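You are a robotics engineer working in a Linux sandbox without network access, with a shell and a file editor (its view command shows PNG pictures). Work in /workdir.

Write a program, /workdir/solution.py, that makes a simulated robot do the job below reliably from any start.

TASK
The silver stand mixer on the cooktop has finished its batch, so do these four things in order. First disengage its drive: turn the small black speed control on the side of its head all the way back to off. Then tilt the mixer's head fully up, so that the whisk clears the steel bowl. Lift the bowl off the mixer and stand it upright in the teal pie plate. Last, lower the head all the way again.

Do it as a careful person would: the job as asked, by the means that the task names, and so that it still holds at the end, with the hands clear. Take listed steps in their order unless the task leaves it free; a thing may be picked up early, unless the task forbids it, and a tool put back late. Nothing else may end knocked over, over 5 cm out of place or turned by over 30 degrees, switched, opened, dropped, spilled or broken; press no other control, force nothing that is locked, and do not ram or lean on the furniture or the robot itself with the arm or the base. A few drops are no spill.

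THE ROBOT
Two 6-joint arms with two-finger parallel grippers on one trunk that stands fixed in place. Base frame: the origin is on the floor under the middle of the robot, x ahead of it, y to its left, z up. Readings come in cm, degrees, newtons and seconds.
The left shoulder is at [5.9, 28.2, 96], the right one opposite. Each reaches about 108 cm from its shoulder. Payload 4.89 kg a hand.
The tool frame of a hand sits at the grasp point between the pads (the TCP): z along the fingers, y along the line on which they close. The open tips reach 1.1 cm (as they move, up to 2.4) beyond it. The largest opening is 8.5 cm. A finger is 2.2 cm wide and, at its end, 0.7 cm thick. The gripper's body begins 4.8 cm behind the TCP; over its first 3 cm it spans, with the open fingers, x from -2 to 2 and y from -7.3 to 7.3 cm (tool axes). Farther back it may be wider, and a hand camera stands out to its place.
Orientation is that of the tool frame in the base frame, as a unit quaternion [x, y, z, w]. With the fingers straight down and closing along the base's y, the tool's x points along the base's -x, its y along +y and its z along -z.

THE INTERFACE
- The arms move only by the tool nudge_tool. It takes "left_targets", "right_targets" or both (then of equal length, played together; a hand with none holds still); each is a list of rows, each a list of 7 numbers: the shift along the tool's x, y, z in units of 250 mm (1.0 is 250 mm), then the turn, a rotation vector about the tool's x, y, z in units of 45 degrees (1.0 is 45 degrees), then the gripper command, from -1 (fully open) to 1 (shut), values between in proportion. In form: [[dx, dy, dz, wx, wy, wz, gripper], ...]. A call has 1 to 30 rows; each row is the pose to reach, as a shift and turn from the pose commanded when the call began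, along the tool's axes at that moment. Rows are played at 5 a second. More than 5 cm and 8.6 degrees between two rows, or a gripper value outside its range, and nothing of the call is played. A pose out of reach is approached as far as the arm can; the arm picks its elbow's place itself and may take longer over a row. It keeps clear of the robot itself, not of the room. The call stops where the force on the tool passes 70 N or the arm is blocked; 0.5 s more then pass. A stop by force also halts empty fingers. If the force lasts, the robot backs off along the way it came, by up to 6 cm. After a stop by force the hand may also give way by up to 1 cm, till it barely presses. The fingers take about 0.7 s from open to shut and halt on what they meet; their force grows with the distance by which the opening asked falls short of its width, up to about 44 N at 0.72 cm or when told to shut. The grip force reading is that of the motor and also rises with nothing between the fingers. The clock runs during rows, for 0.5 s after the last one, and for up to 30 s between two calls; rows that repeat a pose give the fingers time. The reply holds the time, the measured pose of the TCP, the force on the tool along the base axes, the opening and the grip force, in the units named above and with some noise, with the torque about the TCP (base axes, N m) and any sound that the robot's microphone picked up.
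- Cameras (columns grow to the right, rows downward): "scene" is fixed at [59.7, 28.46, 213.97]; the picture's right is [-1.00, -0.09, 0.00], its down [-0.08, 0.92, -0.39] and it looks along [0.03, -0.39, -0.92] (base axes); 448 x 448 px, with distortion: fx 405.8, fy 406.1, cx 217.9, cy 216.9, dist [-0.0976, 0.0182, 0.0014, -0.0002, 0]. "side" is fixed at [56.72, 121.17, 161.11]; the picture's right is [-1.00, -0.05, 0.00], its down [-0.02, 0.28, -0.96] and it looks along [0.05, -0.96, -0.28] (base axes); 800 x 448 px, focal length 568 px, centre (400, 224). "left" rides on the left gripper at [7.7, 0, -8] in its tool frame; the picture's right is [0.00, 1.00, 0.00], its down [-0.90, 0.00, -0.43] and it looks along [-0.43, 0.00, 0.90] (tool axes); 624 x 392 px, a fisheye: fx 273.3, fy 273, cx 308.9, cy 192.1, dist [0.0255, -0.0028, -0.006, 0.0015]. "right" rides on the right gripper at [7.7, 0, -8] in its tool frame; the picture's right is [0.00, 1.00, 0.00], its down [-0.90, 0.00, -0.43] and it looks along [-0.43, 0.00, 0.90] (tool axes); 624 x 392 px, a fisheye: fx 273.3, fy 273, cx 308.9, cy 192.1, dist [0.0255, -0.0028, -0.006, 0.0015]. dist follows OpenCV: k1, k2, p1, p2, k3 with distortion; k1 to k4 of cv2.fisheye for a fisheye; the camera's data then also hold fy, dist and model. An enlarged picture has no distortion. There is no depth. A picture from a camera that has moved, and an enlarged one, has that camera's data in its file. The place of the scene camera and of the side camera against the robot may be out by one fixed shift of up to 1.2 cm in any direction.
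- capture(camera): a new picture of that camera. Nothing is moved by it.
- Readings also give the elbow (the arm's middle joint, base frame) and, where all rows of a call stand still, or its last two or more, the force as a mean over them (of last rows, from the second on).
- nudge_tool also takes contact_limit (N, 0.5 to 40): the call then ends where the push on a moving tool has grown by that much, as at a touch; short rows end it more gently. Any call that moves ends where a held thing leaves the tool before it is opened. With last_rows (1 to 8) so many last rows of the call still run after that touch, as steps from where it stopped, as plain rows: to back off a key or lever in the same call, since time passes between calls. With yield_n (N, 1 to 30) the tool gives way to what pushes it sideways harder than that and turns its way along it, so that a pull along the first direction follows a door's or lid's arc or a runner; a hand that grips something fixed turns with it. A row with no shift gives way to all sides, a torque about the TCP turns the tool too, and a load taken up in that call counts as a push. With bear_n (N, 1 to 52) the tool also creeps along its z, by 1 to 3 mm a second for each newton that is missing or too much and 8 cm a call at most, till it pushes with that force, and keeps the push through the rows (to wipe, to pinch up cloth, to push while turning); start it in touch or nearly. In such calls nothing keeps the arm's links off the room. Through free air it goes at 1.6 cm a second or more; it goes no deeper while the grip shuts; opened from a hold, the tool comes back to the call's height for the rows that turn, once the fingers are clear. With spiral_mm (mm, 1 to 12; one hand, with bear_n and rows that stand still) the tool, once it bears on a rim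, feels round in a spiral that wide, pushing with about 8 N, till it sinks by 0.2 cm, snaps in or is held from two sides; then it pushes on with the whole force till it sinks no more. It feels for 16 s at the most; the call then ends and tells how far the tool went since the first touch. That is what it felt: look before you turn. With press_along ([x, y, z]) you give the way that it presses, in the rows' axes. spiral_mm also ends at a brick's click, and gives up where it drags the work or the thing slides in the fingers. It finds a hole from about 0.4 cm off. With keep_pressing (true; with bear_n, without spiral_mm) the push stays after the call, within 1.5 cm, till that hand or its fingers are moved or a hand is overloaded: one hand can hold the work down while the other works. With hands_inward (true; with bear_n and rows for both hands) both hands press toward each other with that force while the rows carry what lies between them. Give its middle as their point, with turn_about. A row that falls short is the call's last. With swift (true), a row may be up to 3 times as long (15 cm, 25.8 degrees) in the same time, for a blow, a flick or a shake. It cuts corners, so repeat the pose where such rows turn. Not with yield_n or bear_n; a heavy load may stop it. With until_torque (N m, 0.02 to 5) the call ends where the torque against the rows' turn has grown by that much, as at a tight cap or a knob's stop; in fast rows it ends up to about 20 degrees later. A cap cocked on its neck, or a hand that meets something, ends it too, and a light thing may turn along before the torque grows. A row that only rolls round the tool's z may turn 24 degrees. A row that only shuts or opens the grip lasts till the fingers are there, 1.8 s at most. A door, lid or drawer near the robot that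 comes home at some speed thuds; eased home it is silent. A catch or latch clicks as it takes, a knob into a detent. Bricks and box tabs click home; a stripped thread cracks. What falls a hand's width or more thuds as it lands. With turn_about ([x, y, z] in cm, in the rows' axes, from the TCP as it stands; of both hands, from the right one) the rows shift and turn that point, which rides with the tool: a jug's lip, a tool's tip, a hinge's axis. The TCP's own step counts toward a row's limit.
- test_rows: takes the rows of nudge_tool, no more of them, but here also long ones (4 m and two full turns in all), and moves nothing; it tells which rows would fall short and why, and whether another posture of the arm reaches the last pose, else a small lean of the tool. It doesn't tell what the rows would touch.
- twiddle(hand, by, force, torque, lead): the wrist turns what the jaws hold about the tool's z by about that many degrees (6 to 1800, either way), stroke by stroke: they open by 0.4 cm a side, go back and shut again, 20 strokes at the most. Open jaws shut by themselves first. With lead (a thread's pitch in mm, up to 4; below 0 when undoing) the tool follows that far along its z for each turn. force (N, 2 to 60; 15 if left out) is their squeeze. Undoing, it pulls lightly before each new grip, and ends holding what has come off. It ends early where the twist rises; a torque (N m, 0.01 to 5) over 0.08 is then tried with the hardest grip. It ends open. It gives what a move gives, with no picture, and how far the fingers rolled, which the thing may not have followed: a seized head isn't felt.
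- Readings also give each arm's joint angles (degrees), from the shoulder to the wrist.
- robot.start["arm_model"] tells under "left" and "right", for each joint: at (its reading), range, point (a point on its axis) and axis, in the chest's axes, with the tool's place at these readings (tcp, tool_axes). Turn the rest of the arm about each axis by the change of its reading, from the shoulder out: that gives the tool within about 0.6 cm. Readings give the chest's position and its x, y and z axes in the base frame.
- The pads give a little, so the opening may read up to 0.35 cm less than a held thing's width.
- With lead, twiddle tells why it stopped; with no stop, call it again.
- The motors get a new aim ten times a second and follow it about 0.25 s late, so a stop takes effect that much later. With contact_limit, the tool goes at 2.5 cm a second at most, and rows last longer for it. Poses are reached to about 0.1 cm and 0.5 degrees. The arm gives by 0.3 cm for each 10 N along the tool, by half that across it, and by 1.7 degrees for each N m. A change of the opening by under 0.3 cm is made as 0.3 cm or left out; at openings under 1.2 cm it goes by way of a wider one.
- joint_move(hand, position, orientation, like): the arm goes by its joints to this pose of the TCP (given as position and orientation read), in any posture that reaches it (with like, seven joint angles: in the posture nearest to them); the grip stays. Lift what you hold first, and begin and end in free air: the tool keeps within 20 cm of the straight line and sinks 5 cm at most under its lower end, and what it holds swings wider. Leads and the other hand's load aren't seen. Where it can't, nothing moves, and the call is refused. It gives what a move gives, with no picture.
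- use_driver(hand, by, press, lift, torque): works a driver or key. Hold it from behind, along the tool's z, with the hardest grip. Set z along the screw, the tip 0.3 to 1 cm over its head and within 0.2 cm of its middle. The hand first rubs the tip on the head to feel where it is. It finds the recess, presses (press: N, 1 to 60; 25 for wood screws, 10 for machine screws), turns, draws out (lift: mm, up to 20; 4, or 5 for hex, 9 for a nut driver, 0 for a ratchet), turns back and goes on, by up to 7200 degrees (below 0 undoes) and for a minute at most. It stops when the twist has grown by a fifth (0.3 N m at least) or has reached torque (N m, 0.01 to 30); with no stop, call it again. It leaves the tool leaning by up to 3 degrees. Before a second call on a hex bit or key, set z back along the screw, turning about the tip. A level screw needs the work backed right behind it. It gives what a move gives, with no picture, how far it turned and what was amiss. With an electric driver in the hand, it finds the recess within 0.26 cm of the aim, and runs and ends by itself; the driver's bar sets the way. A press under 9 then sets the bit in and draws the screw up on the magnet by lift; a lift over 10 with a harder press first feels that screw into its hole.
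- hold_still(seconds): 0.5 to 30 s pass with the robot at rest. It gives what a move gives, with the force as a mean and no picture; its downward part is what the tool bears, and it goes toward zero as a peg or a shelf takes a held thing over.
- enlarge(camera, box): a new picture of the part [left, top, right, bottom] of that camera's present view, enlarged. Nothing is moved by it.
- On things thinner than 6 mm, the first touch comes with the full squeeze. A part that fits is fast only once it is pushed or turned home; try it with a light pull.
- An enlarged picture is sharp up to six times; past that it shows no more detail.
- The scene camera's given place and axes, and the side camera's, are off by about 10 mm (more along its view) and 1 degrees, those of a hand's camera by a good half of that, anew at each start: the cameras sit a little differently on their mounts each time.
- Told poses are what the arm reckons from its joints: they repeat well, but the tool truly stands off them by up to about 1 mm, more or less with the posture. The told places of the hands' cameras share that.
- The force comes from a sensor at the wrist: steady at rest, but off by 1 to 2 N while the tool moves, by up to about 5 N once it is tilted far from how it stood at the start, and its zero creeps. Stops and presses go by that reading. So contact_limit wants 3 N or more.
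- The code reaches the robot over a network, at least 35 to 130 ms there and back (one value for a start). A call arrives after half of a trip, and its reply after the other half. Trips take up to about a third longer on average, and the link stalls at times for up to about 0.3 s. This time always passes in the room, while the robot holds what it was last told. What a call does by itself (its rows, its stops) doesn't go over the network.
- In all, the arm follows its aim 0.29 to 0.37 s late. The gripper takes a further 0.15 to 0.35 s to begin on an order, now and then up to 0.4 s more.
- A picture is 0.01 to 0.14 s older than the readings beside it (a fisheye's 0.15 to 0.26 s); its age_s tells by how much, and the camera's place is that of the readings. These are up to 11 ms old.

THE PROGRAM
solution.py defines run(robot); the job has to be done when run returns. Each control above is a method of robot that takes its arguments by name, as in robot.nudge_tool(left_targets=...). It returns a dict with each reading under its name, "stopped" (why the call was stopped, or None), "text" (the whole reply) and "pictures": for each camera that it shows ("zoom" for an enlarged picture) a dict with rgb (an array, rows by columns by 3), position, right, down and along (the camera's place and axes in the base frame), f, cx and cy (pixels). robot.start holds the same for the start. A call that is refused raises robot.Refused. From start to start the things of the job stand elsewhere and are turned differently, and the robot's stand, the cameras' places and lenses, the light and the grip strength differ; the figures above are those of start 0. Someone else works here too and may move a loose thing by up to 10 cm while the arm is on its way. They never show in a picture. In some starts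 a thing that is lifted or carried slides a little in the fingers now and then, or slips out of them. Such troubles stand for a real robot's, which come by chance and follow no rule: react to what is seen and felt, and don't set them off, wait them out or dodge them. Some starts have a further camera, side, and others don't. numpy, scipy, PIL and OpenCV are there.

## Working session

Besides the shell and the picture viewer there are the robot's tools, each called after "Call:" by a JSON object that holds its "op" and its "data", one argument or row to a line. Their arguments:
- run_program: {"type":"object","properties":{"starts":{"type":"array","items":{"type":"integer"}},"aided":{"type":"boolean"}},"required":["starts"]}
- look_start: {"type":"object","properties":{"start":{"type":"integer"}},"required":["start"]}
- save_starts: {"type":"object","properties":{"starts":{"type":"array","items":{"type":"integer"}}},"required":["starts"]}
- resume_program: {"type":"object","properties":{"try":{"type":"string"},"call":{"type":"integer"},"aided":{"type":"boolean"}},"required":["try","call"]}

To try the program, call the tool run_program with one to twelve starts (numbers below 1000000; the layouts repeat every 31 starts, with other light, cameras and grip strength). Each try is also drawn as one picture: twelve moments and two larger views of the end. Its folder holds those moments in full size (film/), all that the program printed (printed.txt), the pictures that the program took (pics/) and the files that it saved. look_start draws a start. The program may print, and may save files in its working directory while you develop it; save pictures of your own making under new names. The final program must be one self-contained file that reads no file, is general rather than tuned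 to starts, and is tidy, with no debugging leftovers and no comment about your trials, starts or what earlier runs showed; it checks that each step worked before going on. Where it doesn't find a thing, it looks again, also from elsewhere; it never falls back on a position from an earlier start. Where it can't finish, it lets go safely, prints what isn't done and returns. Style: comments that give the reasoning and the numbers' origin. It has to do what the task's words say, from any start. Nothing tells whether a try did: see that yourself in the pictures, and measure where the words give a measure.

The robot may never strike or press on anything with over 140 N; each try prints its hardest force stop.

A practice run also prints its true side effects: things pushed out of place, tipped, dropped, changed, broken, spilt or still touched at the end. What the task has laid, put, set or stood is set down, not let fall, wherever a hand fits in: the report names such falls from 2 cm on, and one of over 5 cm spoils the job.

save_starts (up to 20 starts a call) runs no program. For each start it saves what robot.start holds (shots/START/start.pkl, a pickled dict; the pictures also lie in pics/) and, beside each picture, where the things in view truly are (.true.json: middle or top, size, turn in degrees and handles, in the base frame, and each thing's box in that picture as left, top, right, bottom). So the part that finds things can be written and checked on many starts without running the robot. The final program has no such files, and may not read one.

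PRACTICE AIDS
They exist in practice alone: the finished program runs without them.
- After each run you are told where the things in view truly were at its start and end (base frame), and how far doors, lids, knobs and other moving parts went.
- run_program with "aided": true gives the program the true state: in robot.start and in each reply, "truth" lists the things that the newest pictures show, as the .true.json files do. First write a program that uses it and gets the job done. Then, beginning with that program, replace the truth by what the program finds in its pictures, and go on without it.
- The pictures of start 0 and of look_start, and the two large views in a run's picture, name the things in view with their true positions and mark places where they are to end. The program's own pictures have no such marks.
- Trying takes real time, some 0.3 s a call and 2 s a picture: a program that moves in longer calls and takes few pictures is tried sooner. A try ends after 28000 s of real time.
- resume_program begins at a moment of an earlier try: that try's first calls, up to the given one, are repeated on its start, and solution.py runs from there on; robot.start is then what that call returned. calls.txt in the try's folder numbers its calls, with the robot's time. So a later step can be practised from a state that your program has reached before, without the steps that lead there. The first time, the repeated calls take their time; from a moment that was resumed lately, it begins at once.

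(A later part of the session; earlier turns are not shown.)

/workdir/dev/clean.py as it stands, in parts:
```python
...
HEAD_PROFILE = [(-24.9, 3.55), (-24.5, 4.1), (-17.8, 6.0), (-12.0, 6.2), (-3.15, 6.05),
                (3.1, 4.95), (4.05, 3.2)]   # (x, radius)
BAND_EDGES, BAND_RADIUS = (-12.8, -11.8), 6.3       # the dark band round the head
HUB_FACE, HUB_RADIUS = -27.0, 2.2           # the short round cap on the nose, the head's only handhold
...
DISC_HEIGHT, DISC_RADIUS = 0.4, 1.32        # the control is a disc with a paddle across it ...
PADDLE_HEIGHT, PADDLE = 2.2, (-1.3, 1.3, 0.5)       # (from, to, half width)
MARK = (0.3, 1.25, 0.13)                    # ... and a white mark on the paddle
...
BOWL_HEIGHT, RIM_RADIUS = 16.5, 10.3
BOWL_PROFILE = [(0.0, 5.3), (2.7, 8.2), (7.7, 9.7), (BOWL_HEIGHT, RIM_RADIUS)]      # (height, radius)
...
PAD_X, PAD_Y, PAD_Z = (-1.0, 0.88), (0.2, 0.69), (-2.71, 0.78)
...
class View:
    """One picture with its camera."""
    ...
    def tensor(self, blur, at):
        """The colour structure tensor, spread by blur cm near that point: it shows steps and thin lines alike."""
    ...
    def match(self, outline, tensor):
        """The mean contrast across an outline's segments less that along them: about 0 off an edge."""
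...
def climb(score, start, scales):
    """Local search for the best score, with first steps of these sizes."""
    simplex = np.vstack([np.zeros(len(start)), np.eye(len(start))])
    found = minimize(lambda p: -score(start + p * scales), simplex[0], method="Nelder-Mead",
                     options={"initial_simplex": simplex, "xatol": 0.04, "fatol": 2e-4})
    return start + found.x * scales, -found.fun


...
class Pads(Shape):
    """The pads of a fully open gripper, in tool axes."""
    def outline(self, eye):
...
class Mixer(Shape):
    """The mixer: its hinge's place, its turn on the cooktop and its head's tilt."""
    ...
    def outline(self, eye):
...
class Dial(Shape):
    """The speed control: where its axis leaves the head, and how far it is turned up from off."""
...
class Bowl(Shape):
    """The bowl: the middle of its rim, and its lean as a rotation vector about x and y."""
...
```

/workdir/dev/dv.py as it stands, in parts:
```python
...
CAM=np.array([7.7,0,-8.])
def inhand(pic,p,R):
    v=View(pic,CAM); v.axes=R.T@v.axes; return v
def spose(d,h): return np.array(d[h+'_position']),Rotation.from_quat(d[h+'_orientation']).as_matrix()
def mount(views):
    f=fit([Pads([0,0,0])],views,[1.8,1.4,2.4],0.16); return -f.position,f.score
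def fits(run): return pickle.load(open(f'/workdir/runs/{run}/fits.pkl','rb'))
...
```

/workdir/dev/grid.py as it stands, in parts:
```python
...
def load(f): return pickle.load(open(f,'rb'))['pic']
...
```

```bash
cd /workdir/dev && cat > ba.py <<'E'
from dv import *
import sys
items=[]   # key, kind, view, p, R, told axes, truth
def add(key,kind,pic,p,R,T):
    v=View(pic); items.append(dict(key=key,kind=kind,v=v,p=p,R=R,A=v.axes.copy(),T=T))
DS=pickle.load(open('ds.pkl','rb'))
for s,d in DS.items():
    for h,c in (('left','L'),('right','R')):
        add((s,c),'Pads',d['start']['pictures'][h],*spose(d['start'],h),None)
    for n in ('L0','L1','L2','R0','R1','R2'):
        a=((s,n[0]),d[n]['pic'],d[n]['p'],d[n]['R'],d['T'])
        if n in('L0','R0'): add(a[0],'Pads',*a[1:])
        if n in('L0','R0','R1'): add(a[0],'Mixer',*a[1:])
        if n in('L1','L2'): add(a[0],'Dial',*a[1:])
        if n in('R2',): add(a[0],'Bowl',*a[1:])
for run in sys.argv[1:]:
    s=int(run.split('start')[1]); seen=set()
    for f in fits(run):
        for t in f['views']:
            pic=t[0]
            if 'tool' not in pic or (id(pic),f['kind']) in seen: continue
            seen.add((id(pic),f['kind'])); k=f['kind']
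            if k=='plate' or (k=='Bowl' and (pic['tool'][2]<2 and pic['cam']=='left' or pic['truth']['mixing bowl']['tilt']>0)): continue
            if k=='Pads' and pic['tool'][2]<8.4: continue
            add((s,pic['cam'][0].upper()),k,pic,*pic['tool'][:2],pic['truth'])
def shape(it):
    T=it['T']; k=it['kind']
    if k=='Mixer': h=T['silver mixer head']; return Mixer([*h['pivot'],0,h['now']])
    if k=='Dial': d=T['silver mixer speed dial']; return Dial([*d['pivot'],d['now']],np.eye(3))
    if k=='Bowl': return Bowl([*(np.array(T['mixing bowl']['centre'])+[0,0,8.25]),0,0])
M={it['key']:np.zeros(6) for it in items}
def sc(it,m,blur):
    v=it['v']; R=it['R']; v.eye=it['p']+R@(CAM+m[:3]); v.axes=Rotation.from_rotvec(R@m[3:],degrees=True).as_matrix()@it['A']
    if it['kind']=='Pads': o=it['p']+Pads([0,0,0]).outline(0)@R.T; return v.match(o,v.tensor(blur*.3,it['p']))
    s=shape(it); return v.match(s.outline(v.eye),v.tensor(blur*(.3 if it['kind']=='Dial' else 1),s.position))
for key in M:
    M[key][:3]=mount([inhand(it['v'].data,it['p'],it['R']) for it in items if it['key']==key and it['kind']=='Pads'][:2])[0]
M0={k:m.copy() for k,m in M.items()}
names=dict(HEAD_PROFILE='Mixer',BAND_EDGES='Mixer',BAND_RADIUS='Mixer',HUB_FACE='Mixer',HUB_RADIUS='Mixer',DISC_HEIGHT='Dial',DISC_RADIUS='Dial',PADDLE_HEIGHT='Dial',PADDLE='Dial',MARK='Dial',RIM_RADIUS='Bowl',BOWL_PROFILE='Bowl',PAD_X='Pads',PAD_Y='Pads',PAD_Z='Pads')
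see.BOWL_PROFILE=[(0,5.3),(1.5,7),(3.5,8.2),(8,9.6),(16.5,10.3)]
for n in names: setattr(see,n,np.array(getattr(see,n),float))
from collections import Counter; print(Counter(it['kind'] for it in items))
for rnd,(blur,st) in enumerate(((.25,.15),(.18,.1),(.12,.05),(.12,.05),(.1,.03),(.1,.03))):
    for key in M:
        its=[it for it in items if it['key']==key]
        M[key],_=climb(lambda m:sum(sc(it,m,blur) for it in its)-0.01*np.sum((m[3:]/.35)**2),M[key],np.array([.08]*3+[.25]*3))
    for n,kind in names.items():
        its=[it for it in items if it['kind']==kind]; A=getattr(see,n); tot=lambda:sum(sc(it,M[it['key']],blur) for it in its); cur=tot()
        for i in range(A.size):
            if n=='BOWL_PROFILE' and i%2==0: continue
            h=st*(.4 if kind in('Pads','Dial') else 1)*(3 if n=='HEAD_PROFILE' and i in(4,6,8,10) else 1)
            for sg in(1,-1):
                for _ in range(8):
                    A.flat[i]+=sg*h; t=tot()
                    if t>cur: cur=t
                    else: A.flat[i]-=sg*h; break
    print(rnd,{k:round(np.mean([sc(it,M[it['key']],blur) for it in items if it['kind']==k]),3) for k in('Pads','Mixer','Dial','Bowl')},'mean mount',np.mean(list(M.values()),0),'sd',np.std(list(M.values()),0),flush=True)
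for n in names: print(n,np.round(getattr(see,n),2).tolist())
for k in M: print(k,M[k],M0[k][:3])
E
time timeout 570 python3 ba.py 011_start1 011_start6
```

```text
Counter({'Bowl': 41, 'Pads': 36, 'Mixer': 34, 'Dial': 20})
0 {'Pads': np.float64(0.473), 'Mixer': np.float64(0.348), 'Dial': np.float64(0.432), 'Bowl': np.float64(0.41)} mean mount [-0.43 -0.05  0.11  0.01  0.11  0.04] sd [0.33 0.29 0.65 0.32 0.33 0.3 ]
1 {'Pads': np.float64(0.515), 'Mixer': np.float64(0.37), 'Dial': np.float64(0.476), 'Bowl': np.float64(0.433)} mean mount [-0.43 -0.06  0.1   0.01  0.1  -0.01] sd [0.34 0.29 0.66 0.39 0.35 0.33]
2 {'Pads': np.float64(0.557), 'Mixer': np.float64(0.382), 'Dial': np.float64(0.492), 'Bowl': np.float64(0.444)} mean mount [-0.44 -0.06  0.11  0.02  0.11 -0.02] sd [0.34 0.29 0.66 0.4  0.35 0.34]
3 {'Pads': np.float64(0.558), 'Mixer': np.float64(0.383), 'Dial': np.float64(0.497), 'Bowl': np.float64(0.444)} mean mount [-0.42 -0.05  0.11  0.04  0.09 -0.02] sd [0.34 0.29 0.66 0.4  0.34 0.34]
4 {'Pads': np.float64(0.565), 'Mixer': np.float64(0.387), 'Dial': np.float64(0.494), 'Bowl': np.float64(0.446)} mean mount [-0.42 -0.05  0.11  0.04  0.09 -0.02] sd [0.34 0.29 0.66 0.39 0.34 0.35]
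5 {'Pads': np.float64(0.565), 'Mixer': np.float64(0.387), 'Dial': np.float64(0.495), 'Bowl': np.float64(0.447)} mean mount [-0.41 -0.05  0.12  0.04  0.06 -0.02] sd [0.34 0.29 0.65 0.4  0.35 0.35]
HEAD_PROFILE [[-24.88, 3.74], [-24.77, 4.13], [-19.15, 5.98], [-12.36, 6.17], [-4.02, 6.24], [3.46, 4.98], [0.95, 3.25]]
BAND_EDGES [-12.47, -11.62]
BAND_RADIUS 6.07
HUB_FACE -27.38
HUB_RADIUS 1.95
DISC_HEIGHT 0.22
DISC_RADIUS 1.33
PADDLE_HEIGHT 1.34
PADDLE [-0.49, 0.28, 0.62]
MARK [0.84, 0.85, 0.14]
RIM_RADIUS 10.3
BOWL_PROFILE [[0.0, 4.86], [1.5, 5.99], [3.5, 7.55], [8.0, 9.7], [16.5, 10.33]]
PAD_X [-0.96, 0.91]
PAD_Y [0.2, 0.68]
PAD_Z [-2.71, 0.75]
(1, 'L') [-1.24  0.47  0.61  0.18  0.79  0.88] [-1.19  0.31  0.65]
(1, 'R') [-0.52 -0.39  0.99  0.65 -0.33 -0.42] [-0.59 -0.38  0.98]
(3, 'L') [-0.04  0.02 -0.65  0.17 -0.05  0.05] [-0.07 -0.02 -0.64]
(3, 'R') [-0.75  0.18  0.14 -0.48  0.07 -0.  ] [-0.79  0.23  0.17]
(6, 'L') [-0.63 -0.54  0.09  0.03 -0.26  0.19] [-0.72 -0.57  0.06]
(6, 'R') [-0.21 -0.23  0.49 -0.1   0.76  0.33] [-0.18 -0.25  0.6 ]
(7, 'L') [-0.31 -0.3   0.01 -0.12  0.07 -0.  ] [-0.33 -0.31  0.04]
(7, 'R') [ 0.06 -0.3  -0.48 -0.1   0.01  0.07] [ 0.01 -0.29 -0.48]
(9, 'L') [-0.51 -0.32  0.4   0.19 -0.28  0.05] [-0.57 -0.33  0.37]
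(9, 'R') [-0.37 -0.14  0.59 -0.61  0.06  0.08] [-0.4  -0.08  0.59]
(11, 'L') [-0.26  0.24 -0.68  1.15  0.29  0.31] [-0.24  0.06 -0.63]
(11, 'R') [-0.87  0.1   0.95 -0.23 -0.36 -0.39] [-0.92  0.18  0.92]
(13, 'L') [-0.31  0.12 -0.17 -0.07 -0.06 -0.11] [-0.35  0.14 -0.18]
(13, 'R') [-0.38 -0.13  0.72  0.05  0.03 -0.55] [-0.41 -0.04  0.74]
(23, 'L') [ 0.15 -0.16 -1.49 -0.12 -0.26 -0.34] [ 0.09 -0.09 -1.49]
(23, 'R') [-0.39  0.5   0.36  0.02  0.46 -0.43] [-0.38  0.58  0.42]
real	1m24.008s
user	1m21.665s
sys	0m2.052s
```

```bash
cd /workdir/dev && ls && cat build.sh && cat see.py
```

```text
act.py
ba.py
build.sh
clean.py
const.py
core.py
ds.pkl
dv.py
e1.py
e2.py
e3.py
e4.py
e5.py
e6.py
e7.py
e8.py
grid.py
k1.py
k2.py
k3.py
kin.py
lib.py
log.py
mk.sh
model.py
mont.py
mounts.pkl
p1.py
p2.py
q1.py
q2.py
q3.py
see.py
t2.py
t3.py
t4.py
t_mix.py
t_pad.py
u1.py
u2.py
u3.py
u4.py
u5.py
u6.py
u7.py
cd /workdir/dev
cat see.py const.py act.py > clean.py
if [ "$1" = dev ]; then cat clean.py log.py > /workdir/solution.py; else cp clean.py /workdir/solution.py; fi
python3 -c "import ast;ast.parse(open('/workdir/solution.py').read())"
"""Turns a stand mixer off, tilts its head up, stands its bowl in the pie plate and lowers the head.

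Things are found by fitting outlines of their shapes to the pictures, and the last centimetre toward
them is felt by force. Every step begins with a fresh look, ends with a check and is repeated if that
fails. Units are cm, degrees and newtons, in the base frame unless said otherwise.
"""
import cv2
import numpy as np
from scipy.ndimage import map_coordinates
from scipy.optimize import minimize
from scipy.spatial.transform import Rotation

X, Y, UP = np.eye(3)

# Sizes of the things, measured in the cameras' pictures and by touch.
COOKTOP = 91.5

# The mixer, in its own axes: origin on the hinge, x toward its back, y toward the dial's side, z up.
HINGE_HEIGHT = 29.0                         # over the cooktop
FOOT_HEIGHT = 2.8                           # the flat foot that the bowl stands on
HEAD_RANGE = 50.0                           # between the hinge's two stops
HEAD_AXIS = 5.5                             # the head is a round body about a line this far over the hinge
HEAD_PROFILE = [(-24.9, 3.55), (-24.5, 4.1), (-17.8, 6.0), (-12.0, 6.2), (-3.15, 6.05),
                (3.1, 4.95), (4.05, 3.2)]   # (x, radius)
BAND_EDGES, BAND_RADIUS = (-12.8, -11.8), 6.3       # the dark band round the head
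HUB_FACE, HUB_RADIUS = -27.0, 2.2           # the short round cap on the nose, the head's only handhold
DIAL = np.array([-6.5, 6.3, HEAD_AXIS])     # where the speed control's axis leaves the head
DIAL_RANGE = 120.0                          # from off (paddle upright) toward the nose
DISC_HEIGHT, DISC_RADIUS = 0.4, 1.32        # the control is a disc with a paddle across it ...
PADDLE_HEIGHT, PADDLE = 2.2, (-1.3, 1.3, 0.5)       # (from, to, half width)
MARK = (0.3, 1.25, 0.13)                    # ... and a white mark on the paddle
WHISK_X = -17.0

BOWL_HEIGHT, RIM_RADIUS = 16.5, 10.3
BOWL_PROFILE = [(0.0, 5.3), (2.7, 8.2), (7.7, 9.7), (BOWL_HEIGHT, RIM_RADIUS)]      # (height, radius)
PLATE_RADIUS, PLATE_RIM, PLATE_FLOOR = 9.3, 3.0, 0.5        # heights over the cooktop

# A pad of the open gripper in tool axes: x, y beyond half the opening, and z, each (from, to).
PAD_X, PAD_Y, PAD_Z = (-1.0, 0.88), (0.2, 0.69), (-2.71, 0.78)


# ---------------------------------------------------------------- geometry

def unit(v):
    v = np.asarray(v, float)
    return v / np.linalg.norm(v)


def turn(axis, degrees):
    return Rotation.from_rotvec(unit(axis) * np.radians(degrees)).as_matrix()


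def frame(z, x_hint=None):
    """The orientation with this z axis whose x axis lies nearest to x_hint."""
    z = unit(z)
    if x_hint is None:
        x_hint = np.eye(3)[np.argmin(np.abs(z))]
    x = unit(x_hint - z * (x_hint @ z))
    return np.column_stack([x, np.cross(z, x), z])


def shifts(reach, step):
    """A grid of shifts that reaches this far along x, y and z."""
    counts = np.round(np.asarray(reach) / step)
    axes = np.meshgrid(*(np.arange(-n, n + 1) * step for n in counts), indexing="ij")
    return np.stack(axes, -1).reshape(-1, 3)


# An outline is an array (n, 2, 3) of short segments that should show as edges in a picture.

def polyline(points, pieces):
    points = np.asarray(points, float)
    at = np.linspace(0, len(points) - 1, (len(points) - 1) * pieces + 1)
    fine = np.column_stack([np.interp(at, np.arange(len(points)), c) for c in points.T])
    return np.stack([fine[:-1], fine[1:]], 1)


def ring(centre, axis, radius, pieces, facing=None):
    """A circle; with facing (the eye), only the 140 degrees of it that are turned toward that point."""
    axes = frame(axis, None if facing is None else facing - centre)
    half = np.radians(180 if facing is None else 70)
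    a = ((np.arange(pieces)[:, None, None] + [[0.4], [0.6]]) * 2 / pieces - 1) * half
    return centre + radius * (np.cos(a) * axes[:, 0] + np.sin(a) * axes[:, 1])


def round_body(origin, axis, profile):
    """Points on a body that is round about this axis, from its (height, radius) pairs."""
    circle = ring(np.zeros(3), axis, 1.0, 40)[:, 0]
    return np.concatenate([origin + height * axis + radius * circle for height, radius in profile])


def silhouette(points, eye, pieces):
    """The outline of the convex body through these points as the eye sees it, cut evenly."""
    seen = (points - eye) @ frame(points.mean(0) - eye)
    flat = seen[:, :2] / np.maximum(seen[:, 2:], 0.5)
    hull = cv2.convexHull(flat.astype(np.float32), returnPoints=False)[:, 0]
    hull = np.roll(hull, -np.argmin(flat[hull, 0]))
    hull = np.append(hull, hull[0])
    way = np.append(0, np.cumsum(np.linalg.norm(np.diff(flat[hull], axis=0), axis=1)))
    at = (np.arange(pieces)[:, None] + [0.4, 0.6]) * way[-1] / pieces
    return np.stack([np.interp(at, way, c) for c in points[hull].T], -1)


# ---------------------------------------------------------------- pictures

class View:
    """One picture with its camera."""

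    def __init__(self, picture, eye=None):
        self.data = picture
        self.eye = picture["position"] if eye is None else eye
        self.axes = np.column_stack([picture["right"], picture["down"], picture["along"]])
        self.rgb = cv2.GaussianBlur(picture["rgb"].astype(np.float32), (0, 0), 0.8)
        self.tensors = {}

    def project(self, points):
        x, y, z = np.moveaxis((points - self.eye) @ self.axes, -1, 0)
        model, k = self.data.get("model"), self.data.get("dist")
        if model == "fisheye":
            r = np.hypot(x, y) + 1e-9
            a = np.arctan2(r, z)
            gain = a * np.polyval([k[3], k[2], k[1], k[0], 1], np.minimum(a, 1.5) ** 2) / r
            x, y = x * gain, y * gain
        else:
            x, y = x / np.maximum(z, 1e-3), y / np.maximum(z, 1e-3)
            if model == "radial":
                r2 = np.minimum(x * x + y * y, 1.5)
                gain = np.polyval([k[4], k[1], k[0], 1], r2)
                x, y = (x * gain + 2 * k[2] * x * y + k[3] * (r2 + 2 * x * x),
                        y * gain + 2 * k[3] * x * y + k[2] * (r2 + 2 * y * y))
        f = self.data["f"]
        return np.stack([self.data["cx"] + f * x, self.data["cy"] + self.data.get("fy", f) * y], -1)

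    @staticmethod
    def sample(image, pixels):
        return map_coordinates(image, [pixels[..., 1], pixels[..., 0]], order=1, cval=0.0)

    def tensor(self, blur, at):
        """The colour structure tensor, spread by blur cm near that point: it shows steps and thin lines alike."""
        pixels = max(0.7, round(2 * blur * self.data["f"] / np.linalg.norm(at - self.eye)) / 2)
        if pixels not in self.tensors:
            # The logarithm makes contrast independent of exposure; the offset hushes grain in the dark.
            log = np.log(self.rgb + 20)
            gx = cv2.Sobel(log, cv2.CV_32F, 1, 0, scale=1 / 8)
            gy = cv2.Sobel(log, cv2.CV_32F, 0, 1, scale=1 / 8)
            self.tensors[pixels] = [cv2.GaussianBlur(t.mean(2), (0, 0), pixels)
                                    for t in (gx * gx, gx * gy, gy * gy)]
        return self.tensors[pixels]

    def match(self, outline, tensor):
        """The mean contrast across an outline's segments less that along them: about 0 off an edge."""
        ends = self.project(outline)
        t = ends[..., 1, :] - ends[..., 0, :]
        t /= np.linalg.norm(t, axis=-1, keepdims=True) + 1e-9
        xx, xy, yy = (self.sample(part, ends.mean(-2)) for part in tensor)
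        along = np.maximum(xx * t[..., 0] ** 2 + 2 * xy * t[..., 0] * t[..., 1] + yy * t[..., 1] ** 2, 0)
        along, across = np.sqrt(along), np.sqrt(np.maximum(xx + yy - along, 0))
        # A strong edge (0.1 per pixel or more) counts little more than a fair one, so glints don't rule.
        return ((across - along) / (across + along + 0.06)).mean(-1)

    def teal(self):
        """0 to 1: how far green and blue together stand over red, with the colour cast taken out."""
        # The large offset keeps dark teal, as of the fridge, well under the plate's.
        log = np.log(self.rgb + 60)
        grey = log.mean(2, keepdims=True)
        red, green, blue = np.moveaxis(log - np.median((log - grey)[grey[..., 0] > np.median(grey)], 0), 2, 0)
        return np.clip((np.minimum(green, blue) - red - np.abs(blue - green) / 2) / 0.4, 0, 1)


def climb(score, start, scales):
    """Local search for the best score, with first steps of these sizes."""
    simplex = np.vstack([np.zeros(len(start)), np.eye(len(start))])
    found = minimize(lambda p: -score(start + p * scales), simplex[0], method="Nelder-Mead",
                     options={"initial_simplex": simplex, "xatol": 0.04, "fatol": 2e-4})
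    return start + found.x * scales, -found.fun


def fit(guesses, views, reach, step):
    """The shape that matches the views best, with its score.

    Each guess is tried at a grid of shifts on edges blurred to suit the grid's step. The best few
    distinct ones are then climbed, in all their pose's numbers, on sharper and sharper edges.
    """
    grid, at = shifts(reach, step), guesses[0].position
    tried = []
    for guess in guesses:
        scores = 0
        for view in views:
            outline, tensor = guess.outline(view.eye), view.tensor(step / 2, at)
            scores += np.concatenate([view.match(outline + part[:, None, None], tensor)
                                      for part in np.array_split(grid, len(grid) // 500 + 1)])
        for _ in range(2):
            best = np.argmax(scores)
            tried.append((scores[best], guess.shifted(grid[best])))
            scores[np.linalg.norm(grid - grid[best], axis=1) < 2.5 * step] = -np.inf

    def sharpen(shape, blur):
        tensors = [view.tensor(blur, shape.position) for view in views]

        def score(pose):
            trial = shape.at_pose(pose)
            return np.mean([view.match(trial.outline(view.eye), tensor) for view, tensor in zip(views, tensors)])

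        pose, best_score = climb(score, shape.pose, 2 * blur * np.array(shape.SCALES))
        return shape.at_pose(pose, best_score)

    tried.sort(key=lambda entry: -entry[0])
    rough = [sharpen(shape, step / 3) for _, shape in tried[:4]]
    return sharpen(max(rough, key=lambda shape: shape.score), step / 7)


# ---------------------------------------------------------------- the things

class Shape:
    """Something to fit. Its pose is a position and some angles; SCALES says how much of each makes about 1 cm."""

    SCALES = (1, 1, 1)

    def __init__(self, pose, score=0.0):
        self.pose, self.score = np.asarray(pose, float), score
        self.position = self.pose[:3]

    def at_pose(self, pose, score=0.0):
        return type(self)(pose, score)

    def shifted(self, shift):
        return self.at_pose(np.append(self.position + shift, self.pose[3:]))


class Pads(Shape):
    """The pads of a fully open gripper, in tool axes."""

    def outline(self, eye):
        (far, near), (root, tip) = PAD_X, PAD_Z
        parts = []
        for side in (-1, 1):
            inner, outer = side * (8.53 / 2 + np.array(PAD_Y))
            face = inner - side * 0.3
            parts += [polyline([[near, y, root], [near, y, tip]], 8) for y in (inner, outer)]
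            parts += [polyline([[near, inner, z], [near, outer, z]], 4) for z in (root, tip)]
            parts.append(polyline([[near - 0.3, face, tip], [far, face, tip], [far, face, root + 0.5]], 4))
        return np.concatenate(parts) + self.position


class Mixer(Shape):
    """The mixer: its hinge's place, its turn on the cooktop and its head's tilt."""

    SCALES = (1, 1, 1, 3, 3)

    def __init__(self, pose, score=0.0):
        super().__init__(pose, score)
        self.yaw, self.tilt = self.pose[3:]
        self.axes = turn(UP, self.yaw)
        self.head_axes = self.axes @ turn(Y, self.tilt)

    def tilted(self, tilt):
        return Mixer([*self.position, self.yaw, tilt])

    def at(self, point):
        return self.position + self.axes @ point

    def on_head(self, point):
        return self.position + self.head_axes @ point

    def outline(self, eye):
        back, side, _ = self.head_axes.T
        core = self.on_head([0, 0, HEAD_AXIS])
        hub, disc = core + HUB_FACE * back, self.on_head(DIAL + DISC_HEIGHT * Y)
        parts = [silhouette(round_body(core, back, HEAD_PROFILE), eye, 60)]
        if unit(eye - hub) @ -back > 0.8:           # from the front, the nose hides the band
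            parts.append(ring(hub, back, HUB_RADIUS, 24))
        else:
            parts += [ring(core + x * back, back, BAND_RADIUS, 12, eye) for x in BAND_EDGES]
            parts += [ring(hub, back, HUB_RADIUS, 8, eye), ring(disc, side, DISC_RADIUS, 16)]
        return np.concatenate(parts)


class Dial(Shape):
    """The speed control: where its axis leaves the head, and how far it is turned up from off."""

    SCALES = (1, 1, 1, 40)

    def __init__(self, pose, axes, score=0.0):
        super().__init__(pose, score)
        self.angle, self.axes = self.pose[3], axes

    def at_pose(self, pose, score=0.0):
        return Dial(pose, self.axes, score)

    def outline(self, eye):
        across, out, along = (self.axes @ turn(-Y, self.angle)).T
        top = self.position + PADDLE_HEIGHT * out
        parts = [ring(self.position + DISC_HEIGHT * out, out, DISC_RADIUS, 24)]
        for low, high, half in (PADDLE, MARK):
            parts += [polyline([top + low * along + w * across, top + high * along + w * across], 6)
                      for w in (-half, half)]
        return np.concatenate(parts)


class Bowl(Shape):
    """The bowl: the middle of its rim, and its lean as a rotation vector about x and y."""

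    SCALES = (1, 1, 1, 5, 5)

    def __init__(self, pose, score=0.0):
        super().__init__(pose, score)
        self.lean = np.linalg.norm(self.pose[3:])
        self.axes = Rotation.from_rotvec(np.radians([*self.pose[3:], 0])).as_matrix()
        self.foot = self.position - BOWL_HEIGHT * self.axes[:, 2]

    def body(self):
        return round_body(self.foot, self.axes[:, 2], BOWL_PROFILE)

    def outline(self, eye):
        # The wall mirrors the room and is faint against it, so the bright rim gets most of the weight.
        return np.concatenate([ring(self.position, self.axes[:, 2], RIM_RADIUS, 60),
                               silhouette(self.body(), eye, 30)])


def fit_plate(views, bowl, near, reach):
    """The middle of the plate's rim and a score: a circle with teal just inside and none just outside.

    What the bowl hides, or mirrors of the plate, is left out. Rim that should show and doesn't counts
    against a place, so the score is about half the share of the rim that was really seen.
    """
    circle = ring(np.zeros(3), UP, 1.0, 72)[:, 0]
    maps = []
    for view in views:
        teal = view.teal()
        clear = np.ones_like(teal)
        hidden = view.project(silhouette(bowl.body(), view.eye, 120)[:, 0]).round().astype(np.int32)
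        cv2.fillPoly(clear, [hidden], 0)
        maps.append((view, teal, cv2.erode(clear, np.ones((3, 3)))))

    def score(centres, margin):
        total = 0
        for view, teal, clear in maps:
            inside, outside = (view.project(centres[:, None] + (PLATE_RADIUS + m) * circle)
                               for m in (-margin, margin))
            step = view.sample(teal, inside) - view.sample(teal, outside)
            total += (view.sample(clear, inside) * view.sample(clear, outside) * (step - 0.25)).mean(1)
        return total

    centres = np.array([*near[:2], COOKTOP + PLATE_RIM]) + shifts([reach, reach, 0], 0.6)
    centre = centres[np.argmax(score(centres, 0.9))]
    centres = centre + shifts([1, 1, 0], 0.1)
    scores = np.mean([score(centres, margin) for margin in (0.3, 0.6, 0.9)], 0)
    return centres[np.argmax(scores)], scores.max()
```

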